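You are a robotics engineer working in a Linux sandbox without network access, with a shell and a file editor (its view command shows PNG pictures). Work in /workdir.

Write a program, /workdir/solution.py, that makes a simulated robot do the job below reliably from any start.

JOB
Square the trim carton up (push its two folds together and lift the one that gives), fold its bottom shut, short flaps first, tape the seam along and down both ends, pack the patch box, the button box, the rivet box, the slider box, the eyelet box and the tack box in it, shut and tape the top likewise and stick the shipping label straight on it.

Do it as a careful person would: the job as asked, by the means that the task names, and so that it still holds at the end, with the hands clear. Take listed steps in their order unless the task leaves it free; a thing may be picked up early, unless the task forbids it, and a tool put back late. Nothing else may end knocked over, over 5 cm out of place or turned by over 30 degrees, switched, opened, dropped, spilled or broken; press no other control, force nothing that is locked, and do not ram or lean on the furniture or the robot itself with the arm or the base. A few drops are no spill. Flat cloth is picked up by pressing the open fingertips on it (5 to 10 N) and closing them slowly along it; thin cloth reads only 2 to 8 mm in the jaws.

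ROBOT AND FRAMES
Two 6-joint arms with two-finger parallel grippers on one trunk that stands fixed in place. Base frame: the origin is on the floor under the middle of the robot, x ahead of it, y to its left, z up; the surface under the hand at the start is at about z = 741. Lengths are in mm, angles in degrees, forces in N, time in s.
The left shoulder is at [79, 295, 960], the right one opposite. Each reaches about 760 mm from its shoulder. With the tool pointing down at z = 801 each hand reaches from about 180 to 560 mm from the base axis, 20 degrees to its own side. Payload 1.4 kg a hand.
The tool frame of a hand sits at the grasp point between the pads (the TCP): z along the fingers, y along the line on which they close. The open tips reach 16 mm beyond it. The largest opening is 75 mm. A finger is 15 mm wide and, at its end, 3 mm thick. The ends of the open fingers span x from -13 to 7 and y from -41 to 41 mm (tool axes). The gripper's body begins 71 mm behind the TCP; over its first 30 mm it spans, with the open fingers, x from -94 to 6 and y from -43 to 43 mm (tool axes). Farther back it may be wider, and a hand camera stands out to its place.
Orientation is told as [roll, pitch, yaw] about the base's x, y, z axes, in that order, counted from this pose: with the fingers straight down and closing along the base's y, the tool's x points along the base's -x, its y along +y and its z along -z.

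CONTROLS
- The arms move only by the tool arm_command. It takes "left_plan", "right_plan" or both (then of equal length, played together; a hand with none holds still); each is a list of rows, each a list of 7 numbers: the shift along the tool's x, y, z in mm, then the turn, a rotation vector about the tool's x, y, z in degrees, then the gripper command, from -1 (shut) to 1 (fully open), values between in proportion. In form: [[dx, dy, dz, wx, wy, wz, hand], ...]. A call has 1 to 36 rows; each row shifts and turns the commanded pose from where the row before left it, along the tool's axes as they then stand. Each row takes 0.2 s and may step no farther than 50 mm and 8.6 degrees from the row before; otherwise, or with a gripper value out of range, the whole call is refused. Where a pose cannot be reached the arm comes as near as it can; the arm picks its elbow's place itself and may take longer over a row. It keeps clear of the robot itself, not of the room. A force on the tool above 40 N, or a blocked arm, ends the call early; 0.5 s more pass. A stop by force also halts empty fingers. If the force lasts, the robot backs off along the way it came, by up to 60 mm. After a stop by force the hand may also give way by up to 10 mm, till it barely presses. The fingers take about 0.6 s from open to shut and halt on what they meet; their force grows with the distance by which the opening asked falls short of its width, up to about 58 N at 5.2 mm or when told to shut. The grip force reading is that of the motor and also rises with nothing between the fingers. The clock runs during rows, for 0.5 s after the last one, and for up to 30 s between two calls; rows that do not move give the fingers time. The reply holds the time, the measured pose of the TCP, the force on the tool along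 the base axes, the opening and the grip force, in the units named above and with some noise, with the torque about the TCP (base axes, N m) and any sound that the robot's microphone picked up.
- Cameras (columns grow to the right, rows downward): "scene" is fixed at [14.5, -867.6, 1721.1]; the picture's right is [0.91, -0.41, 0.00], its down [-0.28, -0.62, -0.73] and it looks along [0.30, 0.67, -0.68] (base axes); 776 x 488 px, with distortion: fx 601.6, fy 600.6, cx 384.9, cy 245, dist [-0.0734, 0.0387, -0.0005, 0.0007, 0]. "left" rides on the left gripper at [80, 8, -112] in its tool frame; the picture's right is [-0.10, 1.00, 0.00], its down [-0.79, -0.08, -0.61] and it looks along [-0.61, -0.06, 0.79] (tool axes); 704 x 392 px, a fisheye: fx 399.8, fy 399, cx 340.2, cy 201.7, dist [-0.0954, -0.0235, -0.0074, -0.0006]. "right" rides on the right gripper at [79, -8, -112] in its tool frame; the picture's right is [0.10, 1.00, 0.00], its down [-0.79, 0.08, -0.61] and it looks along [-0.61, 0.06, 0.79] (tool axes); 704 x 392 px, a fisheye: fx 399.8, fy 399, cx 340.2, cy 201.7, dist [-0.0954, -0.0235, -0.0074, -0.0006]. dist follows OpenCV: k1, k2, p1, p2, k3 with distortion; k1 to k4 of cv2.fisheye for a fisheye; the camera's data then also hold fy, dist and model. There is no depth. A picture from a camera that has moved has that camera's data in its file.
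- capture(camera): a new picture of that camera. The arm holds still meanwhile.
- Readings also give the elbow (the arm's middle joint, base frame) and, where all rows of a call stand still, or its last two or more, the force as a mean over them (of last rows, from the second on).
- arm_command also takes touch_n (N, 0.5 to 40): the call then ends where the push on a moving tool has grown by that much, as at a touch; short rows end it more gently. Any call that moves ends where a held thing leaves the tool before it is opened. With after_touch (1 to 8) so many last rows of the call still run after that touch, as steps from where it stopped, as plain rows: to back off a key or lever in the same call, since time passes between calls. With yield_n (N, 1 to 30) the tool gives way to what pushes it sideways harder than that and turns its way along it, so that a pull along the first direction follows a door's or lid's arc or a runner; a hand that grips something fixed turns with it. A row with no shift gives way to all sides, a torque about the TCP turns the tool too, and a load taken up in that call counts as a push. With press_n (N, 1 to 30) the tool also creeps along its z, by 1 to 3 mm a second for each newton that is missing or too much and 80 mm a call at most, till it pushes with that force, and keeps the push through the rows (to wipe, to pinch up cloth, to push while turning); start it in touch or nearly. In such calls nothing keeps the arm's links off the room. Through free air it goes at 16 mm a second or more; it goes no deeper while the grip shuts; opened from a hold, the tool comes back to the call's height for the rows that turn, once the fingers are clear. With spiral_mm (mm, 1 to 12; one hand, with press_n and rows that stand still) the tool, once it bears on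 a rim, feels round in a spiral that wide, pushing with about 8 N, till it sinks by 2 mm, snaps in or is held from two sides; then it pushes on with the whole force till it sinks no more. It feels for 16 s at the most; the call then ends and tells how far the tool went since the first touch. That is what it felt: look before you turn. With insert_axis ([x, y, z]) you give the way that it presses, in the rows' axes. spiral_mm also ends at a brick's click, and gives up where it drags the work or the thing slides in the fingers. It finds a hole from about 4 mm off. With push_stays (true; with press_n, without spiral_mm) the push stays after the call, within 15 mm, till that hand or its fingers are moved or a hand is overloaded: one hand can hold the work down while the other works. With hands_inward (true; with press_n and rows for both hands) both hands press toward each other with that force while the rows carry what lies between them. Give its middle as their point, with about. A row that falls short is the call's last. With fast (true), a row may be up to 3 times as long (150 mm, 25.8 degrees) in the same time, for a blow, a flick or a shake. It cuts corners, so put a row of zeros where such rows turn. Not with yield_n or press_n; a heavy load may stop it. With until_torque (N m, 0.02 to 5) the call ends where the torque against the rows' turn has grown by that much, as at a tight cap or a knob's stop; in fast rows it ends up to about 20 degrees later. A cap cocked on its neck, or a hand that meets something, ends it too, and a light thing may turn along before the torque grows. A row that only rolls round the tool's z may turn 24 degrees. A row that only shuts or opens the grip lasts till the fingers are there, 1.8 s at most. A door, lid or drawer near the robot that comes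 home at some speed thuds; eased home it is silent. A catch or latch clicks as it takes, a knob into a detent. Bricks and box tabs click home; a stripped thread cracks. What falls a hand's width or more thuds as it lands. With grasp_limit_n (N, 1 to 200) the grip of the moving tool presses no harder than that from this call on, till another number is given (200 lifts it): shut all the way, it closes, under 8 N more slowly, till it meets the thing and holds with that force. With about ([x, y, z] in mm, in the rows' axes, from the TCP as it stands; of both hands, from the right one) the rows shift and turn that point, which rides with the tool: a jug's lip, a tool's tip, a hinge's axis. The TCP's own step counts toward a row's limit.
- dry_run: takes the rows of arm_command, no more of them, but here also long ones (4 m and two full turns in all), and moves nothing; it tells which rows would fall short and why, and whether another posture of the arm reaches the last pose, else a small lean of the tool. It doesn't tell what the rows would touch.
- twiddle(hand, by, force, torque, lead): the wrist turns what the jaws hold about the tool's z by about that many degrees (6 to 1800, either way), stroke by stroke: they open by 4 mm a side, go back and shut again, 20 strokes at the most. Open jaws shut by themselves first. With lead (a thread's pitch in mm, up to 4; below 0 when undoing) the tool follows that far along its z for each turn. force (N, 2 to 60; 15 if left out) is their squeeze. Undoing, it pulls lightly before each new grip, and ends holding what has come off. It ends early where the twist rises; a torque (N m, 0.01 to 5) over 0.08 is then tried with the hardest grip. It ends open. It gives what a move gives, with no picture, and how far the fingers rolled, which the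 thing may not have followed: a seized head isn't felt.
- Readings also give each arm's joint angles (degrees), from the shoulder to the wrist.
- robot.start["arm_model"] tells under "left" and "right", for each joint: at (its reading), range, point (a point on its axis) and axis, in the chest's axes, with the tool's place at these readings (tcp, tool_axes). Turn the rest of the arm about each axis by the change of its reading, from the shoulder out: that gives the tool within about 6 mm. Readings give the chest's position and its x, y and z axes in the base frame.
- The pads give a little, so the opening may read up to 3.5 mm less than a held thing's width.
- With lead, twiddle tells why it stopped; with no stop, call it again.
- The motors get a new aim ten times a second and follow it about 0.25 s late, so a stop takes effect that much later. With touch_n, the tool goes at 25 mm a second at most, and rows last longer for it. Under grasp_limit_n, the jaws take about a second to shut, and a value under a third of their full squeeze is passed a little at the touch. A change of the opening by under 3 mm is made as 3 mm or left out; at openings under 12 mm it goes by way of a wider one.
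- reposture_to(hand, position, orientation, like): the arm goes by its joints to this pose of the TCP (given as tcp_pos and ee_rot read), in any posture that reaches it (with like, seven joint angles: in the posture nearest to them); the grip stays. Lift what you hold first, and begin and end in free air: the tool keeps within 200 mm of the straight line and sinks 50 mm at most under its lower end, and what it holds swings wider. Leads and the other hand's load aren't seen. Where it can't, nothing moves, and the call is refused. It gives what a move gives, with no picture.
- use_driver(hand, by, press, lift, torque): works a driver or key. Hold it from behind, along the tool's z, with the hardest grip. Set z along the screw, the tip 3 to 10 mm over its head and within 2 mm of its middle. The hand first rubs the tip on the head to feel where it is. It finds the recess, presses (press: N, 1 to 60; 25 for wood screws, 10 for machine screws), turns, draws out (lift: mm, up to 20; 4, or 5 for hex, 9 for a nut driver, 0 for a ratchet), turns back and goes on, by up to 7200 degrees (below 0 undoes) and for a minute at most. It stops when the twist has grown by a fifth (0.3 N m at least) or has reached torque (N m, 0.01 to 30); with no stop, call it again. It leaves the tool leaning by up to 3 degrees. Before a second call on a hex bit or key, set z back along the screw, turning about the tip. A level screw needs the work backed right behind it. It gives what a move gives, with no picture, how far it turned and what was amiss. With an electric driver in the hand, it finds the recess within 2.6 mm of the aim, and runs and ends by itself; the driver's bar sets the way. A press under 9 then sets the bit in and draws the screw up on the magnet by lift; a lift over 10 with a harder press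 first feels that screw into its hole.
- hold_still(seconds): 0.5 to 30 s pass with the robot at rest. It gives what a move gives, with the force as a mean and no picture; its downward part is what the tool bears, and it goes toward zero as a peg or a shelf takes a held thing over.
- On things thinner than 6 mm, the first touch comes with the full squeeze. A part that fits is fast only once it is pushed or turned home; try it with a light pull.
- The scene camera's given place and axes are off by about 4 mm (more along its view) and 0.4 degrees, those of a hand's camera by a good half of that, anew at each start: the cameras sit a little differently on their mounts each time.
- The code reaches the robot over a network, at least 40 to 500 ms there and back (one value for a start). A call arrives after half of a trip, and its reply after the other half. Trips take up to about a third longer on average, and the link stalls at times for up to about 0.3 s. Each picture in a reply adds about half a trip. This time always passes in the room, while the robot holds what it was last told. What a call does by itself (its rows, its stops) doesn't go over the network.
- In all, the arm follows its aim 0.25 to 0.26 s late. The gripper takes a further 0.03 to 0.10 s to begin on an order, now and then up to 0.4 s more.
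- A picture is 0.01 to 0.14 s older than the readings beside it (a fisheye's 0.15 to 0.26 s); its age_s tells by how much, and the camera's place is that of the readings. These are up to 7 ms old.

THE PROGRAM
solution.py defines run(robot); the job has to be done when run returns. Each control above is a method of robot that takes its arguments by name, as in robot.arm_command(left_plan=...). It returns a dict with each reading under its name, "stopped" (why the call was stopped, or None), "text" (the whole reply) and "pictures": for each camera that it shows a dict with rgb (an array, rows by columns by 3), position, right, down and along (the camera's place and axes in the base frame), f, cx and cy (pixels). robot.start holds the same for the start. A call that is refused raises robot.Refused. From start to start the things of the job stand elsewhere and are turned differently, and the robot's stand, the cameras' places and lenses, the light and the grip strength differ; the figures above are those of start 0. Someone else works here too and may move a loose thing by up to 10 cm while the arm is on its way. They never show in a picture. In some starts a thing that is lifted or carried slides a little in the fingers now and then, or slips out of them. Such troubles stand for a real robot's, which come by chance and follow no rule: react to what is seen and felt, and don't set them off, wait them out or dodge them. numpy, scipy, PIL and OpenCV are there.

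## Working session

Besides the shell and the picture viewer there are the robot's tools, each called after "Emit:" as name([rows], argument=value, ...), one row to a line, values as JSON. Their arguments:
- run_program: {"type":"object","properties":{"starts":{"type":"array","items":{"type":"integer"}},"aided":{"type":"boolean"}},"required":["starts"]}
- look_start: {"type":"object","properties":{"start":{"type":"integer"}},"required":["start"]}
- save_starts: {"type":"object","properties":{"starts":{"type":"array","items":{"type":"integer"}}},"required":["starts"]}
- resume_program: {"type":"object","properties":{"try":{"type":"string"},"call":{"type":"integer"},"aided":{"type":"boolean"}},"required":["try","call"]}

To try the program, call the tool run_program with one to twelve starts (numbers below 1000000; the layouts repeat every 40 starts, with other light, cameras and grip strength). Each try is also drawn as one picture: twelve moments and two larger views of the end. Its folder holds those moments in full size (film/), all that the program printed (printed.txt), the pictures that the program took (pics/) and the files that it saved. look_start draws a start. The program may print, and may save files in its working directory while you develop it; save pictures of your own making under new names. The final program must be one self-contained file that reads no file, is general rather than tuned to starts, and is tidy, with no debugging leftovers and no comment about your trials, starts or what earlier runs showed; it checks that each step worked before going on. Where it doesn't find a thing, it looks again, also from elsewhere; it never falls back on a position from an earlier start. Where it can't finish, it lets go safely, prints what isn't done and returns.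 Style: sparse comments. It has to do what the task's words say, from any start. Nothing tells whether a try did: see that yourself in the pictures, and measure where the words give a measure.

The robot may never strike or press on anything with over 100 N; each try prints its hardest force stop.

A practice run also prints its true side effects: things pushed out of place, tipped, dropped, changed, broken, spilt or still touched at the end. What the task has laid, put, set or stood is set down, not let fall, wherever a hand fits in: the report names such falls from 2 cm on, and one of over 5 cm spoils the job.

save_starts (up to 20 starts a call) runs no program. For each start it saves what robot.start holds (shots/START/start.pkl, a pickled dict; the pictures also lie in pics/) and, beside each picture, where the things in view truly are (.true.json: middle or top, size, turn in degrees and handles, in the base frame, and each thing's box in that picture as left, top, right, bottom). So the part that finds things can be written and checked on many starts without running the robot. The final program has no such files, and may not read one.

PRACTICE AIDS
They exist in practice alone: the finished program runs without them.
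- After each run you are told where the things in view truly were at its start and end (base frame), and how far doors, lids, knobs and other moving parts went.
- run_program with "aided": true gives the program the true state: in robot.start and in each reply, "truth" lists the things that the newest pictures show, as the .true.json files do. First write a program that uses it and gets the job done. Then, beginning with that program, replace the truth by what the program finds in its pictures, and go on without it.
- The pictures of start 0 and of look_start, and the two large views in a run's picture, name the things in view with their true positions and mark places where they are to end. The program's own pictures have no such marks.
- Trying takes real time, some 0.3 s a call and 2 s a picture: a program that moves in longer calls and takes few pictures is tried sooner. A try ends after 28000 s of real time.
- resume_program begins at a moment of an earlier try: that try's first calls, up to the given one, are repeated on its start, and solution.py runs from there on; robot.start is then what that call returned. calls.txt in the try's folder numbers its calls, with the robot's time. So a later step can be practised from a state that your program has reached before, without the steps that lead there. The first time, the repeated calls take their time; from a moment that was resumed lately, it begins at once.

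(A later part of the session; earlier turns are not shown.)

```bash
cd /workdir && cat src/i_label.py && cat t2.py && grep -n "def label_grip" -A45 src/e_grips.py
```

```text
    # ------------------------------------------------------------ the label

    def take_label(self):
        """Peels the label off the feeder; returns how far the fingers are turned from its short side."""
        arms = self.arms

        def way(how):
            return [label_grip(self.label, *how, off + (how[1] - 25) / 7, up) for off, up in ((45, 10), (25, 0), (0, 0), (6, 14), (30, 50))]

        arms.room["feeder"] = feeder_blocks(self.label)[:1]
        arms.jaws("right", opening(28))
        slants = itertools.product((0, 10, -10, 20, -20, 30, -30), (25, 32, 39, 46))
        how = arms.easiest("right", [(how, way(how)) for how in slants], 8)[1]
        if how is None:
            raise Failed("the label is out of reach")
        arms.travel(right=way(how)[0], still=2)
        view = arms.picture("right")
        label = fit_label(view, self.label, feeder=True)
        note("label %s" % (how,), keep=("label", [view], self.label), found=label)
        if label is None:
            arms.room["feeder"] = feeder_blocks(self.label)
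            self.label = self.look_for("label", partial(find_label, table=self.table), "right")
            raise Failed("the label is not where it was")
        self.label = label
        arms.reach("right", way(how)[1], 3)
        arms.reach("right", way(how)[2], 2)
        for grip in (opening(16), opening(10), opening(4)):
            arms.jaws("right", grip)
        arms.jaws("right", SHUT, grasp_limit_n=200)
        arms.go(right=way(how)[3:], step=6)
        return how[0]

    def label_spot(self):
        """Across a long flap, clear of its edge."""
        carton = self.carton
        return carton.top() + carton.across * 40, np.column_stack([-carton.seam, -carton.across, EZ])

    def fingertip(self, label, u, v, up, force=0):
        """The command that puts the shut left hand over a point of the label."""
        at = (label[0] + label[1] @ V(u, v, 0) - self.carton.top()) @ self.carton.R
        pose, tip = fingertips_astride(self.carton, at[0], 0, up, -at[1])
        return self.arms.bend("left", pose, -EZ * force, tip)

    def see_label(self):
        spot = self.label_spot()
        self.arms.travel(left=back(self.fingertip(spot, -9, 0, 0), 75), grip=SHUT, still=2)
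        view = self.arms.picture("left")
        label = fit_label(view, spot)
        note("label", keep=("label", [view], spot), found=label)
        return label

    def lay_label(self):
        """The right hand lays the label on the carton, and slips out from under it while the left holds it down."""
        self.bring((420, 0), upright(-15))
        arms, spot = self.arms, self.label_spot()
        if self.label_tried and self.see_label():
            return
        side, self.label_tried = self.take_label(), True
        arms.travel(right=label_grip(spot, side, 35, -6, 50))
        arms.reach("right", label_grip(spot, side, 35, -6, 28), 3)
        arms.go(right=[label_grip(spot, side, 35, -5, 14), arms.bend("right", label_grip(spot, side, 35, -2, 3), -EZ * 3, TIP)], step=4)
        finger = partial(self.fingertip, self.see_label() or spot, -9, 0)
        arms.reach("left", finger(14), 2)
        arms.go(left=[finger(0, 7)] * 3, step=4)
        arms.go(right=(*label_grip(spot, side, 35, -2, 6), opening(6)), rows=4)
        # The glue holds the lower finger against a straight pull, but peels as the finger rears.
        arms.go(right=[label_grip(spot, side, *row) for row in ((44, 1, 6), (53, 5, 6), (56, 12, 7), (56, 20, 8), (56, 30, 10))], step=4)
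        arms.go(right=label_grip(spot, side, 45, 60, 60), left=finger(14), step=12)
        arms.go(left=back(finger(0), 75))
        if not self.see_label():
            raise Failed("the label is not on the carton")

    def press_label(self):
        arms, label = self.arms, self.see_label()
        if label:
            finger = partial(self.fingertip, label)
            arms.reach("left", finger(-13, 0, 14), 2)
            for v in (0, 15, 30, -15, -30):
                arms.go(left=[finger(u, v, *how) for u in (-13, 0, 13) for how in ((12,), (0, 6), (0, 6), (12,))], step=9)
            arms.go(left=back(finger(0, 0, 12), 60))
            label = self.see_label()
        self.watch()
        if not label or abs(label[1][:, 0] @ self.carton.across) > sin(10):
            raise Failed("the label does not lie straight on the carton")
def spy_label(job):
    a = job.arms
    if REC.mock: return
    v = a.picture("right"); t = REC.cur.get("shipping label"); dump("note", [v], "label")
    if not t: a.picture("scene"); t = REC.cur.get("shipping label")
    p, R = a.pose("right"); tip = a.point("right", TIP)
    print("#%d" % REC.n, "tip", I(tip), "pitch %.0f head %.0f" % (np.degrees(np.arcsin(-R[2, 2])), heading(R[:, 2])), "w", a.width("right"), t and (I(t["centre"]), "in hand", I((V(*t["centre"]) - tip) @ R), t["yaw"], t["tilt"], t["foot_top_z"]))
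def run(robot):
    job = mkjob(robot); a = job.arms; play_ = a.play
    def play2(paths, **kw):
        play_(paths, **kw); spy_label(job)
    a.play = play2
    play(job, 19, 19)
74:def label_grip(label, side, pitch, off=0, up=0):
75-    """One finger over the label's free edge and one under it; its long side lies in the plane of the pads."""
76-    centre, R = label
77-    H = R @ turn(EY, -pitch) @ rz(side) @ axes(-EX, -EY)
78-    return centre + R @ V(9 + off, 0.3 * side, up) - H @ TIP, H
79-
80-
81-def nip(carton):
82-    """A grip on the long flap that stands up on the robot's left."""
83-    return carton.hinge(2)[0] + carton.seam * 40 + EZ * 62, axes(-EZ * cos(40) - carton.seam * sin(40), carton.seam)
84-
85-
86-def fingertip_on_flap(carton, i, angle, radius, lean, gap, tilt, off=0):
87-    """The pose, and the point of the inner fingertip, that lie on flap i folded in by angle."""
88-    crease, out = carton.hinge(i)
89-    near = np.cross(EZ, out) * -np.sign(np.cross(EZ, out)[0])
90-    fingers, inward = -out * sin(lean) - EZ * cos(lean), -out * cos(lean) + EZ * sin(lean)
91-    R = axes(fingers * cos(tilt) - near * sin(tilt), near * cos(tilt) + fingers * sin(tilt))
92-    tip = V(7, (gap / 2 + 1) * np.sign(R[:, 1] @ inward), 16)
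93-    at = crease + (EZ * cos(angle) - out * sin(angle)) * radius + (out * cos(angle) + EZ * sin(angle)) * (BOARD + off)
94-    return (at - R @ tip, R, opening(abs(gap))), tip
95-
96-
97-def fingertips_astride(carton, along, gap, up=0, aside=0):
98-    """The pose, and the point between the fingertips, with one finger on either side of the seam."""
99-    R = axes(-EZ * cos(35) - carton.seam * sin(35), carton.seam)
100-    tip = V(7, 0, 16)
101-    return (carton.top() + carton.seam * along + EZ * up - carton.across * aside - R @ tip, R, opening(gap)), tip
102-
103-
104-class Squaring:
105-    """Fingertip poses about the lying carton, measured from the crease that stays on the table."""
106-    FLANK, PUSHER, PRESSER = V(-3, 6.5, -2), V(-3, -37.5, 16), V(-3, 38.5, 16)
107-    # Angle of the rising wall, and roll and pitch of the finger that leads it.
108-    ARC = ((20, 18, 0), (32, 14, 0), (45, 7, 0), (60, 0, -5), (75, -8, -10), (90, -16, -17), (102, -24, -23), (112, -28, -28))
109-
110-    def __init__(self, carton, pitch=0):
111-        self.right, self.far, self.pitch = -carton.seam, -carton.end, pitch
112-        self.pivot = V(*carton.centre[:2], TABLE + 1) + self.right * (LONG - SHORT * cos(carton.shear))
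113-
114-    def butt(self, tip):
115-        """Takes the carton to lie against the left fingertip."""
116-        self.pivot = self.pivot + self.right * ((tip - self.pivot) @ self.right + 2 * LONG + 4)
117-
118-    def finger(self, u, h, roll, pitch=0, point=TIP, grip=SHUT):
119-        R = turn(self.far, roll) @ axes(-EZ, -self.far) @ turn(EY, pitch)
```

```bash
cd /workdir && W=170 ./lg.sh 107 102 "== 19" | head -90; grep -n "def label_shape" -A90 src/d_see.py
```

```text
422:def label_shape(centre, R, feeder, spacing=5):
423-    sheet = block(centre - EZ * 2.5 * feeder, (LABEL[1] / 2, LABEL[0] / 2, 0), R)
424-    body = faces(block(centre + R @ V(-62, 0, -40), (57, 57, 34), R)) if feeder else []
425-    shape = Shape(centre, R, spacing, body + [sheet])
426-    shape.outline(sheet)
427-    shape.outline(block(sheet[0], sheet[2] - 3, R), 0.5, "white")
428-    for face in body:
429-        shape.outline(face, 0.25)
430-        shape.fill(face, "grey", 0.4, 3)
431-    return shape
432-
433-
434-def fit_label(view, guess, feeder=False):
435-    shapes, turns = [label_shape(*guess, feeder)], np.arange(-9, 10, 3)
436-    shape = close_up(shapes, view, 15, turns) if feeder else locate(shapes, [view], square(20, 2.5), turns, 4, (2.1, 1, 0.5))
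437-    return (shape.centre, shape.R) if sure(shape, [view], 0.12, 0.55) else None
438-
439-
440-def label_about(views, spot):
441-    shapes = [label_shape(V(*spot[:2], FEEDER_TOP) + rz(yaw) @ EX * 58, rz(yaw), True, 10) for yaw in range(120, 241, 8)]
442-    shape = locate(shapes, views, square(45, 5), (0,), 4)
443-    return label_shape(shape.centre, shape.R, True)
444-
445-
446-def find_label(views, table):
447-    shape = search(views, blobs(views, "grey", FEEDER_TOP - 35, 120, table), label_about)
448-    return shape and (shape.centre, shape.R)
449-
450-
451-def find_leaflet(views):
452-    """A block that covers the leaflet, which leans back at the rear of the table."""
453-    foot, slope, half = V(0, 0, TABLE), turn(EY, -56.5), V(155, 211, 0)
454-    sheet, shape = block(foot + slope[:, 0] * half[0], half, slope), Shape(foot, np.eye(3), 30)
455-    shape.outline(sheet)
456-    shape.outline(block(sheet[0], half - 12, slope), 0.5, "white")
457-    shape.fill(sheet, "wood", -0.2, 2)
458-    shifts = np.array([(x, y, 0) for x in range(540, 830, 9) for y in range(-260, 260, 12)], float)
459-    shape = locate([shape], views[::2], shifts, np.arange(-20, 21, 5), 4, (5, 2.5, 1.5))
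460-    note("leaflet %s %.0f" % (I(shape.centre), heading(shape.R[:, 0])))
461-    return block(shape.centre + shape.R @ slope @ V(half[0], 0, -70), half + V(10, 4, 73), shape.R @ slope) if sure(shape, views, 0.1, 0.4) else None
462-
463-
464-class Table:
465-    """Where the wooden table ends; its edges run along the robot's axes."""
466-
467-    def __init__(self, views):
468-        spots = level_grid(TABLE)
469-        x, y = spots[:, 0, 0], spots[0, :, 1]
470-        wood = painted(views, "wood", spots) - painted(views, "white", spots) - 0.15
471-        along, across = np.cumsum(wood[(x > 330) & (x < 760)].mean(0)), np.cumsum(wood[:, (y > -560) & (y < 420)].mean(1))
472-        self.near, self.left, self.right = x[across[x < 400].argmin()] + 3, y[y > 300][along[y > 300].argmax()] + 2, y[along[y < -400].argmin()] + 3
473-
474-    def under(self, points, beyond=0):
475-        return (points[..., 0] > self.near - beyond) & (points[..., 1] < self.left + beyond) & (points[..., 1] > self.right - beyond)
476-
477-    def holds(self, points, margin=8):
478-        return bool(self.under(points, -margin).all())
```

```bash
cd /workdir && cat lg.sh; cat sm.sh; ls | head -50; ls runs 2>/dev/null | tail -15; cat mk.py
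```

```text
#!/bin/bash
# lg.sh run start from-regex [to-regex]
sed -n "/$3/,/${4:-zzzz}/p" /workdir/runs/$1_start$2/log.txt | sed 's/ fl 0,0,0,0|0,0,0,0//' | cut -c1-${W:-150}
#!/bin/bash
# sm.sh run [starts]: trouble lines
for d in runs/$1_start${2:-*}; do echo "-- ${d#runs/}: $(grep '^== ' $d/log.txt | tail -1 | cut -c1-60)"; grep -E "STOP|FAILED|SHORT|KEY|TROUBLE|CRASH|nudge (left|right)" $d/log.txt | grep -v "heard snap$" | grep -v "heard rip, snap$" | sed 's/; the commanded pose.*//; s/(the readings are.*//; s/:[0-9]*>/>/g' | cut -c1-${W:-150} | head -${N:-12}; done
allmock.sh
base.py
bot0.py
c1.py
c2.py
c3.py
c4.py
c5.py
c6.py
c7.py
c8.py
c9.py
crop.py
dev.py
dev2.py
devlib.py
final.py
geo.py
h1.py
h2.py
k10.py
k11.py
k12.py
k13.py
k14.py
k15.py
k16.py
k17.py
k18.py
k19.py
k20.py
k21.py
k22.py
k23.py
k24.py
k25.py
k26.py
k27.py
k28.py
k29.py
k9.py
last.sh
lastpic.sh
lg.sh
mk.py
mont.py
old
pics
r1.py
report.sh
102_start102
103_start102
104_start109
105_start109
106_start109
107_start102
107_start120
107_start121
107_start123
107_start124
107_start125
107_start126
107_start127
107_start130
107_start131
"""mk.py test.py [try call]: builds solution.py and runs it on the mock."""
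import sys, json, os, glob, traceback, time
R = None
if len(sys.argv) > 2:
    d = glob.glob("/workdir/runs/%s*" % sys.argv[2])[0]
    key = ("step", int(sys.argv[3][1:])) if sys.argv[3][0] == "s" else ("n", int(sys.argv[3]))
    R = [x for x in map(json.loads, open(d + "/state.txt")) if x.get(key[0]) == key[1]][-1]
    R.pop("truth", None); print("resume", d.split("/")[-1], R["n"]); os.environ.setdefault("S", str(int(d.split("start")[-1]) % 40))
src = "".join(open(f).read() for f in sorted(glob.glob("/workdir/src/*.py"))) + "\nRESUME = %r\n" % (R,) + open("devlib.py").read() + open(sys.argv[1]).read()
if not os.environ.get("DRY"): open("solution.py", "w").write(src)
if os.environ.get("NOMOCK"): compile(src, "s", "exec"); sys.exit()
os.makedirs("tmp/mock%s" % os.environ.get("S", ""), exist_ok=True); os.chdir("tmp/mock%s" % os.environ.get("S", ""))
open("built.py", "w").write(src)
M = {}
exec(compile(src, os.getcwd() + "/built.py", "exec"), M)
exec(open("/workdir/stubs.py").read(), M)
ZONE = []
_bend = M["Arms"].bend
def bend(self, s, pose, force, point):
    out = _bend(self, s, pose, force, point); q = self.solve(s, *out[:2])
    if q is None or self.kin[s].margin(q) < 1.1: M["print"]("! #%d %s bent to a limit" % (M["REC"].n + 1, s))
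    return pose
M["Arms"].bend = bend
import numpy as np, pickle
class Mock:
    mock = True
    class Refused(Exception): pass
    def __init__(s):
        d = pickle.load(open("/workdir/shots/%s/start.pkl" % os.environ.get("S", "7"), "rb"))
        s.start = d; s.t = 0; s.held = {}
        s.kin = {h: M["Kin"](d["arm_model"][h], np.array(d["chest position"])) for h in M["SIDES"]}
        if R: d.update(R["last"])
        s.P = {h: (np.array(d[h + "_tcp_pos"], float), M["rpy"](*d[h + "_ee_rot"])) for h in M["SIDES"]}
        if R and R["cmd"]: s.P = {h: tuple(map(np.array, v)) for h, v in R["cmd"].items()}
        s.q = {h: s.kin[h].ik(*s.P[h], np.array(d[h + "_joint angles"])[M["Kin"].J])[0] for h in M["SIDES"]}
        s.m = dict(s.q)
        s.w = {h: d[h + "_grip_width"] for h in M["SIDES"]}
        d.update(s.reply())
    def reply(s):
        d = {"stopped": None, "time_s": s.t, "text": "", "heard": "snap" if getattr(s, "snap", 0) else ""}
        for h in M["SIDES"]:
            p, Rm = s.kin[h].chain(s.m[h])[:2]
            d.update({h + "_tcp_pos": p.tolist(), h + "_ee_rot": M["to_rpy"](Rm).tolist(), h + "_force": [0,0,0], h + "_finger_force": 0, h + "_torque": [0,0,0], h + "_grip_width": s.w[h], h + "_joint angles": np.insert(s.q[h], 2, 0).tolist()})
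        return d
    def arm_command(s, left_plan=None, right_plan=None, **kw):
        plans = {h: r for h, r in (("left", left_plan), ("right", right_plan)) if r}
        low = {}; a = s.a
        def note(k, v, lim):
            if v < lim: low[k] = min(low.get(k, 99), round(v))
        for i in range(len(left_plan or right_plan)):
            for h, rows in plans.items():
                r = rows[i]
                assert np.linalg.norm(r[:3]) <= 50 and np.linalg.norm(r[3:6]) <= 8.6, r
                p, Rm = s.P[h]
                s.P[h] = p + Rm @ r[:3], Rm @ M["from_rotvec"](r[3:6]); s.w[h] = max(round(37.5 * (r[6] + 1)), s.held.get(h, 0))
                if r[6] > -1: s.held[h] = 0
                elif "grasp_limit_n" in kw:
                    near = [b for b in s.rec.job.boxes.values() if np.linalg.norm(b[0] - p) < 35]
                    s.held[h] = 2 * near[0][2][np.abs(Rm[:, 1] @ near[0][1]).argmax()] if near else 21.8 if h == "right" else 2.5; s.w[h] = s.held[h]
                s.q[h] = s.kin[h].ik(*s.P[h], s.q[h])[0]
                s.m[h] = np.clip(s.m[h], s.q[h] - M["SLACK"], s.q[h] + M["SLACK"])
                note(h[0] + ":joint", s.kin[h].margin(s.q[h]), 5)
            B = {h: a.spheres(h, a.true(h, s.m[h]) + a.droop(h, s.q[h])) for h in M["SIDES"]}
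            def lab(h, k):
                n = len(B[h][0]); nl = len(a.load[h]); nf = n - 15 - nl - 17
                return "finger" if k < nf else "body" if k < nf + 12 else "wrist" if k < nf + 14 else "cam" if k < nf + 17 else "load" if k < n - 15 else "arm"
            for h in plans:
                P, r = B[h]
                ZONE.extend((s.rec.n, *x[:2], t) for x, t in zip(P[:-2], r) if x[2] - t < 790)
                for g, boxes in a.room.items():
                    for j, (c, Rb, half) in enumerate(boxes):
                        d = np.linalg.norm(np.maximum(np.abs((P[:-2] - c) @ Rb) - half, 0), axis=1) - r[:-2]
                        for k in np.where(d < 8)[0]:
                            if (lab(h, k) not in ("finger", "load") or g != "carton" or d[k] < -9 and lab(h, k) == "load") and (lab(h, k), g) not in (("load", "table"), ("finger", "table")): note("%s:%s-%s%d" % (h[0], lab(h, k), g, j), d[k], 8)
                note(h[0] + ":self", (M["cdist"](P[:-13], P[-6:]) - r[:-13, None] - r[-6:]).min(), 15)
            d = M["cdist"](B["left"][0], B["right"][0]) - B["left"][1][:, None] - B["right"][1]
            i, j = np.unravel_index(d.argmin(), d.shape); note(lab("left", i) + "/" + lab("right", j), d.min(), 18 if lab("left", i) + lab("right", j) != "fingerfinger" else 0)
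            for h, dd in zip(M["SIDES"], (d, d.T)): dd[len(dd) - 15 - len(a.load[h]):len(dd) - 15] = 999
            i, j = np.unravel_index(d.argmin(), d.shape); note("guard:" + lab("left", i) + "/" + lab("right", j), d.min(), 56 if lab("left", i) + lab("right", j) != "fingerfinger" else 3)
        if low: M["print"]("!", "#%d" % (s.rec.n + 1), " ".join("%s=%d" % kv for kv in low.items()))
        s.t += 0.2 * len(left_plan or right_plan) + 0.8
        f = sys._getframe(1); s.snap = False
        while f: s.snap |= f.f_code.co_name == "run_tape" and f.f_locals.get("lean", 99) < 39; f = f.f_back
        return s.reply()
    def hold_still(s, seconds): return s.reply()
    def capture(s, camera): return {"pictures": s.start["pictures"], "truth": [t for c in ("scene", "left", "right") for t in json.load(open("/workdir/shots/%s/pics/000_%s.true.json" % (os.environ.get("S", "7"), c)))["things"]]}
t0 = time.time()
try:
    m = Mock(); M["run"](m); print("mock ok, %.0f s (cpu %.0f)" % (m.t, time.time() - t0))
except Exception:
    print("after call", m.rec.n, "".join(l for l in traceback.format_exc().splitlines(True)[-19:] if "^^" not in l and "~~" not in l).replace(os.getcwd(), ""))
np.save("zone.npy", np.array(ZONE))
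print("".join(l for l in open("log.txt") if l.startswith(("!", "==")) or os.environ.get("V")))
```

```bash
cd /workdir && grep -n "^== " runs/107_start102/log.txt | tail -5 | cut -c1-100; W=190 ./lg.sh 107 102 "== 18" | head -60; cat tmp/vc.py; cat tmp/l1.py
```

```text
310:== 14 pack the tack box: call 574, t=1114 (real 39)
337:== 15 fold the short top flaps: call 608, t=1165 (real 69)
359:== 16 fold the long top flaps: call 647, t=1232 (real 83)
402:== 17 tape the top: call 710, t=1367 (real 224)
407:== 18 put the tape gun back: call 725, t=1389 (real 22)
== 18 put the tape gun back: call 725, t=1389 (real 22)
#725 clamp [23. 19.] ((-1, 50), (-1, -30))
#728 carry | l 483,27,816 F -6,-6,3 | r 359,-112,812 F 6,7,2
#729 carry | l 502,37,815 F -8,-7,-1 | r 355,-78,811 F 9,10,-4
#733 watch C 426,-24,794 yaw 35 up 0,0,100 sh 93 fl 90,94,90,96|90,102,90,101 e -1,0,1 -0.4 sh 0 fl 0,0,0,1 sup 43,0,68
#733 clamp [17. 20.] ((-1, 0), (-1, 25))
#736 carry | l 394,112,820 F 2,-8,2 | r 449,-140,812 F -2,7,3
#737 carry | l 453,126,817 F -2,-11,-3 | r 395,-127,805 F 6,14,-6
#741 watch C 418,-4,794 yaw -14 up 0,0,100 sh 94 fl 90,94,90,96|90,102,90,101 e -2,-3,1 0.0 sh 2 fl 0,0,0,1 sup 36,0,82
#744 label (0, 46) 445,-309,816 -179 e -3,3,1 1.2 tilt 0 sup 41,95,43
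#760 label NONE sup 9,-100,97
#769 label NONE sup 8,-100,96
#769 TROUBLE the label is not on the carton lay_label:2328
#772 watch C 418,-2,794 yaw -14 up 0,0,100 sh 93 fl 90,94,90,96|90,102,90,101 e -2,-2,1 0.2 sh 1 fl 0,0,0,1 sup 37,0,84
#774 label NONE sup 5,-100,100
#777 label (0, 46) 450,-306,813 180 e -8,1,0 -3.3 tilt 45 sup 15,68,43
#794 label NONE sup 5,-100,88
#803 label NONE sup -1,-98,87
#803 TROUBLE the label is not on the carton lay_label:2328
#806 watch C 419,-2,794 yaw -14 up 0,0,100 sh 95 fl 90,94,90,96|90,102,90,101 e -1,-2,1 0.0 sh 2 fl 0,0,0,1 sup 36,0,83
#808 label NONE sup 5,-100,100
#811 label (0, 46) 449,-306,813 -180 e -7,1,0 -3.0 tilt 45 sup 12,68,45
#827 label NONE sup 7,-100,90
#836 label NONE sup 2,-100,88
#836 TROUBLE the label is not on the carton lay_label:2328
#839 watch C 418,-2,794 yaw -14 up 0,0,100 sh 95 fl 90,94,90,96|90,102,90,101 e -2,-2,1 0.2 sh 2 fl 0,0,0,1 sup 37,0,83
#841 label NONE sup 3,-100,100
#844 label (0, 46) 450,-306,812 178 e -8,0,-1 -5.4 tilt 45 sup 14,65,45
#860 label NONE sup 12,-100,97
#869 label NONE sup -1,-97,88
#869 TROUBLE the label is not on the carton lay_label:2328
#872 watch C 418,0,794 yaw -14 up 0,0,100 sh 94 fl 90,94,90,96|90,102,90,101 e -1,0,1 0.3 sh 2 fl 0,0,0,1 sup 37,0,83
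#874 label NONE sup 5,-100,100
#877 label (0, 46) NONE sup 10,80,45
#892 search label
#892 TROUBLE the label is not where it was lay_label:2315>take_label:2280 sup 23,76,176
#895 watch C 417,-1,794 yaw -14 up 0,0,100 sh 94 fl 90,94,90,96|90,102,90,101 e -2,-1,1 0.3 sh 2 fl 0,0,0,1 sup 38,0,83
#897 label NONE sup 1,-100,100
#900 label (0, 46) 448,-306,813 179 e -6,1,0 -4.0 tilt 45 sup 14,66,44
#915 label NONE sup 10,-100,97
#924 label NONE sup 1,-100,88
#924 TROUBLE the label is not on the carton lay_label:2328
#927 watch C 418,-1,794 yaw -14 up 0,0,100 sh 94 fl 90,94,90,96|90,102,90,101 e -2,-1,1 0.3 sh 2 fl 0,0,0,1 sup 37,0,83
#929 label NONE sup 3,-100,100
#932 label (0, 46) 449,-306,813 180 e -7,1,0 -3.1 tilt 45 sup 14,68,43
#948 label NONE sup 6,-99,90
#957 label NONE sup -1,-99,88
#957 TROUBLE the label is not on the carton lay_label:2328
FAILED #957 lay the label on: the label is not on the carton
exec(open('/workdir/tmp/lib.py').read())
ims=[]
for n in sys.argv[2:]:
    k,vs,a=load(path(n,sys.argv[1]))
    for v in vs:
        im=cv2.resize(v.rgb,None,fx=.8,fy=.8,interpolation=cv2.INTER_AREA).copy()
        cv2.putText(im,n,(4,16),0,0.5,(255,255,0),1); ims.append(im)
save('/workdir/tmp/m.png',ims,2,0.8)
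from st import *
job=jobat('096_start22',687); a=job.arms
a.grip['right']=opening(28)
for pos,yaw in (((442,-306),180),((420,-290),180),((420,-270),160),((430,-320),200),((449,-405),182),((450,-465),180),((643,-555),219),((690,-560),219),((690,-560),150),((567,-272),179),((480,-250),150)):
    label=(V(*pos,815),rz(yaw)); a.room['feeder']=feeder_blocks(label)[:1]; a.room['gun']=[]
    print(pos,yaw)
    for pitch in (25,32,39,46):
        out=[]
        for side in (-30,-20,-10,0,10,20,30):
            way=[label_grip(label, side, pitch, off, up) for off, up in ((45, 10), (25, 0), (0, 0), (6, 14), (30, 50))]
            out.append('%4d'%a.ease('right',way))
        q=a.kin['right'].rough(*label_grip(label,0,pitch,45,10))
        print('  ',pitch,*out, q is not None and (I(q), nearest(a,'right',q,top=1)))
```

```bash
cd /workdir && cat devlib.py | head -150; cat src/z_run.py
```

```text
# ======== dev only
import json, pickle, base64, traceback, time as _time
np.set_printoptions(suppress=True, linewidth=200, precision=1)
_LOG = open("log.txt", "w")
_print = print
def print(*a):
    _print(*a, file=_LOG, flush=True)
def I(v):
    return ",".join("%d" % round(x) for x in np.ravel(v))
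def to_rpy(R):
    return Rot.from_matrix(R @ R_DOWN.T).as_euler("xyz", degrees=True)
KNOWN = ("taken","stopped","text","pictures","truth","time_s","chest position","chest axes")
REC = None
def freeze(job):
    a = job.arms
    d = {k: (type(v).__name__, dict(vars(v))) if type(v).__name__ in ("Carton", "Table") else ("", v) for k, v in vars(job).items() if k != "arms"}
    return base64.b64encode(pickle.dumps((d, a.error, a.weight, a.load, a.room, a.slack, a.holds, a.gain))).decode()
def thaw(job, text):
    a = job.arms; fixed = {k: a.room[k] for k in ("fixed", "table")}
    d, a.error, a.weight, a.load, a.room, a.slack, a.holds, a.gain = pickle.loads(base64.b64decode(text)); a.room.update(fixed)
    for k, (cls, v) in d.items():
        if cls: o = object.__new__(globals()[cls]); o.__dict__.update(v); v = o
        setattr(job, k, v)
class Rec:
    def __init__(self, r):
        global REC; REC = self
        self._r, self.n, self.job = r, RESUME["n"] if RESUME else 0, None
        self.start, self.Refused = r.start, r.Refused
        self.mock = hasattr(type(r), "mock"); self.heard = []
        self.f = open("state.txt", "w"); self.cur = {t["name"]: t for t in r.start.get("truth", [])}; self.truth = dict(self.cur)
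        if RESUME: self.start.update({k: v for k, v in RESUME["last"].items() if k not in r.start})
        self.start.setdefault("arm_model", MODEL); self.start.setdefault("chest position", [0, 0, 960])
    def write(self, out={}, stopped=(), step=None):
        a = self.job.arms
        cmd = {s: [a.sent[s][0].tolist(), a.sent[s][1].tolist()] for s in SIDES}
        for s in stopped: cmd[s] = [out[s + "_tcp_pos"], rpy(*out[s + "_ee_rot"]).tolist()]
        last = {k: v for k, v in {**a.last, **out}.items() if k.startswith(SIDES) or k == "time_s"}
        if not self.mock: self.f.write(json.dumps({"n": self.n, "step": step, "cmd": cmd, "grip": a.grip, "last": last, "job": freeze(self.job)}) + "\n"); self.f.flush()
    def __getattr__(self, name):
        def call(**kw):
            out = getattr(self._r, name)(**kw); self.n += 1
            if name == "capture": self.cur = {t["name"]: t for t in out.get("truth", [])}; self.truth.update(self.cur)
            if out.get("stopped"): print("  STOP #%d" % self.n, out["stopped"][:150])
            for k in out:
                if "out of reach" in k: print("  SHORT #%d" % self.n, k[:5], str(out[k])[:200])
                if k not in KNOWN and not k.startswith("stop") and not k.startswith(SIDES) and not str(out[k]).replace("rip", "").strip(", ") == "": print("  KEY #%d" % self.n, k, str(out[k])[:200])
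            self.write(out, [s for s in SIDES if out.get("stopped") and s + "_plan" in kw])
            return out
        return call
def mkjob(robot):
    r = Rec(robot); job = r.job = Job(r); a = job.arms
    if r.mock: robot.a, robot.rec = a, r
    if RESUME:
        a.sent = {s: (np.array(v[0]), np.array(v[1])) for s, v in RESUME["cmd"].items()}; a.grip = RESUME["grip"]
        thaw(job, RESUME["job"])
        a.correct(a.error)
    return job
def play(job, first, last=99):
    for k, (what, step) in enumerate(steps(job)):
        if first <= k <= last:
            t = _time.time()
            try: trouble = carry_out(job, step)
            except Exception as e:
                if REC.mock: raise
                print("CRASH #%d" % REC.n, repr(e), where(e)); return False
            if trouble:
                print("FAILED #%d %s: %s" % (REC.n, what, trouble)); return False
            REC.write(step=k)
            print("== %d %s: call %d, t=%.0f (real %.0f)" % (k, what, REC.n, job.arms.last["time_s"], _time.time() - t))
    return True
def where(e):
    return ">".join("%s:%d" % (f.name, f.lineno) for f in traceback.extract_tb(e.__traceback__)[1:])
_picture = Arms.picture
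def picture(self, camera):
    cam = _picture(self, camera); cam.truth, cam.n = dict(REC.cur), REC.n; return cam
Arms.picture = picture
def dump(kind, views, *args):
    if REC.mock: return
    vs = [{**vars(v), "rgb": cv2.imencode(".png", v.rgb)[1]} for v in views]
    args = [("Carton", vars(x)) if isinstance(x, Carton) else x for x in args]
    pickle.dump((kind, [{k: x for k, x in v.items() if k in ("rgb","p","R","f","c","k","fish","h","w","side","joints","mount","robot","truth","n","gain")} for v in vs], args), open("see_%03d_%s.pkl" % (REC.n, kind), "wb"))
def seen(views):
    return {n: t for v in views for n, t in v.truth.items()}
def against(text, found, T):
    if not found: return " NONE"
    if isinstance(found, (bool, np.bool_)): return " in the carton"
    if isinstance(found, Carton):
        K = true_carton(T, found) if T else None
        return " " + show(found) + (" e %s %.1f sh %.0f fl %s" % (I(found.centre - K.centre), found.yaw - K.yaw, found.shear - K.shear, I((found.flaps - K.flaps)[:4])) if K else "")
    out = " %s %.0f" % (I(found[0]), heading(found[1][:, 0])) + (" h%d" % (2 * found[2][2]) if len(found) > 2 else "")
    name = "red tape gun" if text.startswith("gun") else "shipping label" if text.startswith("label") else " ".join(text.split()[:2])
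    t = T.get(name)
    if t:
        c = V(*t["handles"][0]) + rz(t["yaw"]) @ EX * 65 if "gun" in name else V(*t["centre"])
        out += " e %s %.1f tilt %s" % (I((found[0] - c) @ found[1]), wrap(heading(found[1][:, 0]) - t["yaw"] - 90 * ("label" in name), 180), t.get("tilt"))
    return out
SUPPORT = []
def note(text, job=None, *frame, roller=None, cams=(), clamp=None, keep=None, found=0, check=None, error=None):
    if not text: return
    if text.startswith("   support"): SUPPORT.append(text.split()[-1]); return
    if error:
        if REC.mock: raise error
        text += " %s %s" % (error, where(error))
    if keep: dump(*keep)
    if not isinstance(found, int) or found is True: text += against(text, found, seen(keep[1]) if keep else REC.truth if "found" in text else REC.cur)
    if check:
        T = seen(check); text += " table %d %d %d" % (job.table.near, job.table.left, job.table.right)
        for n, f in [("carton", job.carton), ("gun", job.gun), ("label", job.label), *job.boxes.items()]: text += "\n     " + n + against(n, f, T)
    elif job and not REC.mock:
        a = job.arms; C = job.carton
        if frame:
            pivot, right = frame
            for s in SIDES: pt = TIP if s == "left" or a.grip[s] < 0 else Squaring.PUSHER; P = a.point(s, pt) - pivot; F = a.force(s, pt); text += " | %s u%d h%d F %d,%d" % (s[0], P @ right, P[2], F @ right, F[2])
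        if clamp:
            for s in SIDES: text += " | %s %s F %s" % (s[0], I(a.point(s, TIP)), I(a.force(s, TIP)))
        if roller is not None:
            text += " at %s F %s w %.1f" % (I((a.point("right", roller) - C.top()) @ C.R), I(a.force("right", roller) @ C.R), a.width("right")); G = a.pose("right")[1] @ job.gun_held[1]; text += " lean %.0f" % np.degrees(np.arctan2(-G[:, 0] @ C.seam, -G[2, 0]))
        if SPY:
            for c in cams: dump("note", [a.picture(c)], text, C, job.gun_held)
            a.picture("scene")
        K = (SPY or text == "packed") and REC.cur and true_carton(REC.cur, C)
        if K:
            text += "  >" + show(K)
            if text.startswith("packed"): text += "".join("\n     %s %s %s" % (n, I((V(*t["centre"]) - K.centre) @ K.R), t["tilt"]) for n, t in REC.cur.items() if n in BOXES and norm((V(*t["centre"]) - K.centre)[:2]) < 120)
    if SUPPORT: text += " sup " + " ".join(SUPPORT); SUPPORT.clear()
    print("#%d" % REC.n, text)
SPY = False
def true_carton(T, like):
    """The true carton, labelled as near as possible to the carton 'like'."""
    names = ("front", "left", "back", "right")
    g = [v["now"] if "back" not in k else 180 - v["now"] for k, v in T.items() if k.endswith("wall") and k.startswith("trim")]
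    g = g[0] if g else 90
    d = V(-cos(g), sin(g), 0) * 86.5
    L = {"front": -d, "back": d, "left": V(-121.5, 0, 0), "right": V(121.5, 0, 0)}
    d = V(cos(g), sin(g), 0) * 86.5; L["front"], L["back"] = -d, d
    A, B, W = [], [], []
    for n, t in T.items():
        k = n.split()
        if n == "trim carton": A.append(L["front"]); B.append(t["centre"])
        elif n.startswith("trim carton") and k[-1] == "wall": A.append(L[k[2]]); B.append(t["centre"])
        elif n.startswith("trim carton") and k[-1] == "flap":
            A.append(L[k[2]] + EZ * (50.5 if k[2] in ("front", "back") else 47) * (1 if k[3] == "top" else -1)); B.append(t["pivot"])
    if len(A) < 3: return None
    A, B = np.array(A, float), np.array(B, float)
    best = None
    for sx in (1, -1):
        A2 = A * V(sx, 1, 1)
        r, e = Rot.align_vectors(B - B.mean(0), A2 - A2.mean(0))


def steps(job):
    def shut(end):
        return [("fold the short %s flaps" % end, job.fold_short_flaps), ("fold the long %s flaps" % end, job.fold_long_flaps),
                ("tape the %s" % end, job.tape)]

    return [("look the table over", job.survey), ("make room for the carton", job.make_room), ("square the carton up", job.square_up),
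            ("stand it bottom up", job.stand_on_its_top), ("get the tape gun ready", job.ready_gun), *shut("bottom"),
            ("turn the carton over", job.turn_over), *(("pack the %s" % name, partial(job.pack, name)) for name in BOXES), *shut("top"),
            ("put the tape gun back", job.return_gun), ("lay the label on", job.lay_label), ("press the label down", job.press_label)]


def carry_out(job, step, tries=7):
    """Returns what went wrong last, if the step did not work in the end."""
    trouble = None
    for _ in range(tries):
        try:
            if trouble:
                job.recover()
            step()
            return None
        except Exception as error:
            trouble = str(error)
            note("TROUBLE", error=error)
    return trouble


def run(robot):
    job = Job(robot)
    todo = steps(job)
    for k, (what, step) in enumerate(todo):
        trouble = carry_out(job, step)
        if trouble:
            with suppress(Failed, robot.Refused):
                job.let_go()
                job.arms.travel(left=WATCH[0], right=WATCH[0], grip=OPEN)
            print("Could not %s: %s." % (what, trouble))
            print("Not done: %s." % ", ".join(what for what, _ in todo[k:]))
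            return
    print("The carton is packed, taped and labelled.")
```

```bash
cd /workdir && export OMP_NUM_THREADS=1 && cat > t2.py <<'EOF'
def spy_label(job):
    a = job.arms
    if REC.mock: return
    v = a.picture("right"); t = REC.cur.get("shipping label"); dump("note", [v], "label")
    if not t: a.picture("scene"); t = REC.cur.get("shipping label")
    p, R = a.pose("right"); tip = a.point("right", TIP)
    print("#%d" % REC.n, "tip", I(tip), "pitch %.0f head %.0f" % (np.degrees(np.arcsin(-R[2, 2])), heading(R[:, 2])), "w", a.width("right"), "F", I(a.force("right", TIP)), t and (I(t["centre"]), "in hand", I((V(*t["centre"]) - tip) @ R), t["yaw"], t["tilt"], t["foot_top_z"]))
def run(robot):
    job = mkjob(robot); a = job.arms; play_ = a.play
    def play2(paths, **kw):
        play_(paths, **kw); spy_label(job)
    a.play = play2
    job.take_label()
EOF
NOMOCK=1 python3 mk.py t2.py 107_start102 741; grep -n "def jaws" -A14 src/b_arms.py; grep -n "def reach" -A26 src/b_arms.py; grep -n "def feeder_blocks" -A8 src/*.py; grep -n "^TIP\|^LABEL\|^FEEDER" src/*.py
```

```text
resume 107_start102 741
234:    def jaws(self, s, grip, **options):
235-        self.go(rows=3, **{s: (*self.cmd[s], grip)}, **options)
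236-        return self.width(s)
237-
238-    def spheres(self, s, q):
239-        p, R, joints, axs = self.kin[s].chain(q)
240-        hand = np.vstack([hand_spheres(37.5 * (self.grip[s] + 1)), self.load[s]])
241-        links = np.vstack([joints[4] + axs[4] * 22, (joints[3] + joints[4]) / 2, np.linspace(joints[3], joints[2], 7),
242-                           np.linspace(joints[2], joints[1], 5)[1:], [joints[0] + EZ * z for z in (-10, -70)]])
243-        return np.vstack([hand[:, :3] @ R.T + p, links]), np.r_[hand[:, 3], np.full(len(links), 38)]
244-
245-    def clearance(self, qs, moving):
246-        boxes = [b for group in self.room.values() for b in group]
247-        centre, turned, half = (np.array(a) for a in zip(*boxes))
248-        body = {s: self.spheres(s, q) for s, q in qs.items()}
219:    def reach(self, s, pose, tries=1, step=15, tolerance=1.5):
220-        """Goes straight to a pose, making up for each joint's lag and friction; returns by how much it was missed."""
221-        goal = self.solve(s, pose[0], pose[1])
222-        if goal is None:
223-            raise Failed("a pose is out of reach")
224-        for _ in range(tries):
225-            way = goal - self.q(s)
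226-            lead = (SLACK * np.clip(way / 0.3, -1, 1) - self.slack[s]) * (way * self.slack[s] < 0.5 * SLACK * np.abs(way)) * (np.abs(way) > 0.12)
227-            order = goal + np.clip(self.aim(s) - self.q(s) + 0.8 * lead, -3, 3)
228-            self.go(step=step, rows=2, **{s: (*self.kin[s].chain(order)[:2], *pose[2:])})
229-            miss = self.pose(s)[0] - pose[0]
230-            if norm(miss) < tolerance:
231-                break
232-        return miss
233-
234-    def jaws(self, s, grip, **options):
235-        self.go(rows=3, **{s: (*self.cmd[s], grip)}, **options)
236-        return self.width(s)
237-
238-    def spheres(self, s, q):
239-        p, R, joints, axs = self.kin[s].chain(q)
240-        hand = np.vstack([hand_spheres(37.5 * (self.grip[s] + 1)), self.load[s]])
241-        links = np.vstack([joints[4] + axs[4] * 22, (joints[3] + joints[4]) / 2, np.linspace(joints[3], joints[2], 7),
242-                           np.linspace(joints[2], joints[1], 5)[1:], [joints[0] + EZ * z for z in (-10, -70)]])
243-        return np.vstack([hand[:, :3] @ R.T + p, links]), np.r_[hand[:, 3], np.full(len(links), 38)]
244-
245-    def clearance(self, qs, moving):
src/b_shapes.py:94:def feeder_blocks(label):
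src/b_shapes.py-95-    """The feeder, and some room around the label; its R has the first column along its short side, pointing off the feeder."""
src/b_shapes.py-96-    centre, R = label
src/b_shapes.py-97-    return [block(V(*centre[:2], TABLE + 36) - R[:, 0] * 61, (55, 57, 37), R), block(V(*centre[:2], FEEDER_TOP - 4), (28, 44, 10), R)]
src/b_shapes.py-98-
src/b_shapes.py-99-
src/b_shapes.py-100-def footprint(blocks):
src/b_shapes.py-101-    """The corners, the middles of the sides and the centres of level blocks, halfway up."""
src/b_shapes.py-102-    return np.array([centre + R @ (half * V(i, j, 0)) for centre, R, half in blocks for i in (1, 0, -1) for j in (1, 0, -1)]).reshape(-1, 3)
src/b_arms.py:10:TIP = V(-3, 0, 16)
src/b_shapes.py:9:LABEL, FEEDER_TOP = V(76, 44), 815.0
```

Emit:
resume_program(try="107_start102", call=741, aided=true)

```text
start 102: the program ran to its end; ended at 1456 s after 22 calls; force stops 0; side effects: none; picture: runs/108_start102/film.png
truly, at the start (base frame, mm): trim carton middle [351.0, 40.0, 743.0], turned -108.0 degrees; patch box middle [509.0, 376.0, 758.0], turned -151.0 degrees; trim carton inside top [309.0, 54.0, 829.0], turned -108.0 degrees; button box middle [219.0, 426.0, 757.0], turned -101.0 degrees; rivet box middle [273.0, 282.0, 755.0], turned -153.0 degrees; slider box middle [375.0, 470.0, 755.0], turned 63.0 degrees; eyelet box middle [475.0, 259.0, 754.0], turned -130.0 degrees; tack box middle [391.0, 335.0, 754.0], turned -129.0 degrees; shipping label middle [442.0, -306.0, 815.0], turned -90.0 degrees; trim carton front bottom flap middle [262.0, 69.0, 743.0], turned to 0.0 degrees (shut 90.0, open 0.0); trim carton left bottom flap middle [276.0, 101.0, 750.0], turned to 0.0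 degrees (shut 90.0, open 0.0); trim carton left wall middle [362.0, 74.0, 750.0], turned to 2.0 degrees (shut 90.0, open 0.0); trim carton back bottom flap middle [210.0, -93.0, 753.0], turned to 0.0 degrees (shut 90.0, open 0.0); trim carton back wall middle [299.0, -122.0, 753.0], turned to 178.0 degrees (shut 90.0, open 0.0); trim carton right bottom flap middle [203.0, -128.0, 746.0], turned to -0.0 degrees (shut 90.0, open 0.0); trim carton right wall middle [288.0, -155.0, 746.0], turned to 2.0 degrees (shut 90.0, open 0.0)
truly, at the end (base frame, mm): trim carton middle [505.0, -19.0, 793.0], turned -105.0 degrees; patch box middle [457.0, -9.0, 762.0], turned 76.0 degrees; trim carton inside top [421.0, 3.0, 749.0], turned -105.0 degrees; button box middle [392.0, 7.0, 762.0], turned -105.0 degrees; rivet box middle [453.0, -9.0, 795.0], turned -105.0 degrees; slider box middle [391.0, 7.0, 793.0], turned -105.0 degrees; eyelet box middle [455.0, -10.0, 824.0], turned 75.0 degrees; tack box middle [392.0, 9.0, 822.0], turned 76.0 degrees; shipping label middle [413.0, -302.0, 740.0], turned -107.0 degrees; label feeder middle [503.0, -306.0, 777.0], turned -90.0 degrees; trim carton right wall middle [389.0, -118.0, 793.0], turned to 87.7 degrees (shut 90.0, open 0.0); trim carton right top flap middle [398.0, -76.0, 836.0], turned to 95.2 degrees (shut 90.0, open 0.0); red tape gun middle [482.0, -484.0, 769.0], turned 12.0 degrees; trim carton back top flap middle [377.0, 8.0, 844.0], turned to 90.3 degrees (shut 90.0, open 0.0); trim carton left top flap middle [441.0, 75.0, 837.0], turned to 93.7 degrees (shut 90.0, open 0.0); trim carton front top flap middle [463.0, -8.0, 844.0], turned to 90.3 degrees (shut 90.0, open 0.0)
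truly, parts that move: trim carton front bottom flap turns from 90 (shut) to 0 (open) degrees: 0 at the start, -1.7 to 90.5 on the way, 90 at the end; trim carton left bottom flap turns from 90 (shut) to 0 (open) degrees: 0 at the start, 0 to 164 on the way, 91.9 at the end; trim carton left wall turns from 90 (shut) to 0 (open) degrees: 2 at the start, 2 to 135 on the way, 87.7 at the end; trim carton back bottom flap turns from 90 (shut) to 0 (open) degrees: 0 at the start, 0 to 90.5 on the way, 90 at the end; trim carton back wall turns from 90 (shut) to 0 (open) degrees: 178 at the start, 45 to 178 on the way, 92.3 at the end; trim carton right bottom flap turns from 90 (shut) to 0 (open) degrees: -0 at the start, -0 to 161 on the way, 93.2 at the end; trim carton right wall turns from 90 (shut) to 0 (open) degrees: 2 at the start, 2 to 135 on the way, 87.7 at the end; trim carton back top flap turns from 90 (shut) to 0 (open) degrees: 0 at the start, -0.9 to 90.4 on the way, 90.3 at the end
```

```bash
cd /workdir && cut -c1-200 runs/108_start102/log.txt; ls runs/108_start102; cat tmp/vn.py
```

```text
#743 tip 294,-144,1047 pitch 65 head 51 w 28.3 F -1,-1,2 ('442,-306,815', 'in hand', '129,-217,196', -90.0, 0, [815.0, 816.0])
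#745 tip 390,-310,826 pitch 46 head 0 w 28.3 F 2,1,-2 ('442,-306,815', 'in hand', '3,30,44', -90.0, 0, [815.0, 816.0])
#746 label (0, 46) 445,-307,816 -179 e -3,1,1 0.6 tilt 0 sup 41,95,42
#748 tip 405,-306,814 pitch 46 head 1 w 28.3 F 5,1,-5 ('442,-306,815', 'in hand', '-1,27,25', -90.0, 0, [815.0, 816.0])
#750 tip 408,-308,815 pitch 46 head 0 w 28.3 F 4,1,-4 ('442,-306,815', 'in hand', '1,24,23', -90.0, 0, [815.0, 816.0])
#752 tip 433,-308,817 pitch 46 head 0 w 28.3 F 5,1,-5 ('442,-306,815', 'in hand', '2,5,7', -90.0, 0, [815.0, 816.0])
#754 tip 432,-308,815 pitch 46 head 0 w 16.1 F 4,1,-4 ('442,-306,816', 'in hand', '1,8,6', -90.0, 0, [815.0, 816.0])
#756 tip 430,-308,813 pitch 47 head 0 w 10.1 F 4,1,-4 ('442,-306,816', 'in hand', '2,10,6', -90.0, 0, [815.0, 817.0])
  STOP #757 stopped in row 1 (right hand): the held thing left the tool; the commanded pose is now the measured one
#759 tip 434,-305,817 pitch 46 head 1 w 3.9 F 3,1,-3 ('413,-302,740', 'in hand', '3,-68,41', -107.0, 180, [740.0, 741.0])
#761 tip 435,-304,817 pitch 46 head 1 w 0.0 F 1,0,-1 ('413,-302,740', 'in hand', '2,-70,40', -107.0, 180, [740.0, 741.0])
#763 tip 405,-305,867 pitch 46 head 1 w 0.0 F -3,-1,2 ('413,-302,740', 'in hand', '3,-83,97', -107.0, 180, [740.0, 741.0])
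calls.txt
film
film.png
log.txt
pics
printed.txt
see_743_note.pkl
see_745_note.pkl
see_746_label.pkl
see_748_note.pkl
see_750_note.pkl
see_752_note.pkl
see_754_note.pkl
see_756_note.pkl
see_759_note.pkl
see_761_note.pkl
see_763_note.pkl
solution.py
state.txt
exec(open('/workdir/tmp/lib.py').read())
ims=[]
for f in sorted(glob.glob('/workdir/runs/%s_*/see_*_note.pkl'%sys.argv[1])):
    k,vs,a=load(f); im=cv2.resize(vs[0].rgb[50:230,240:450],None,fx=1.6,fy=1.6,interpolation=cv2.INTER_CUBIC).copy(); cv2.putText(im,name(f),(4,16),0,0.5,(255,255,0),1); ims.append(im)
save('/workdir/tmp/m.png',ims,4,0.7)
```

```bash
cd /workdir && python3 tmp/vn.py 108
```

```text
(no output)
```

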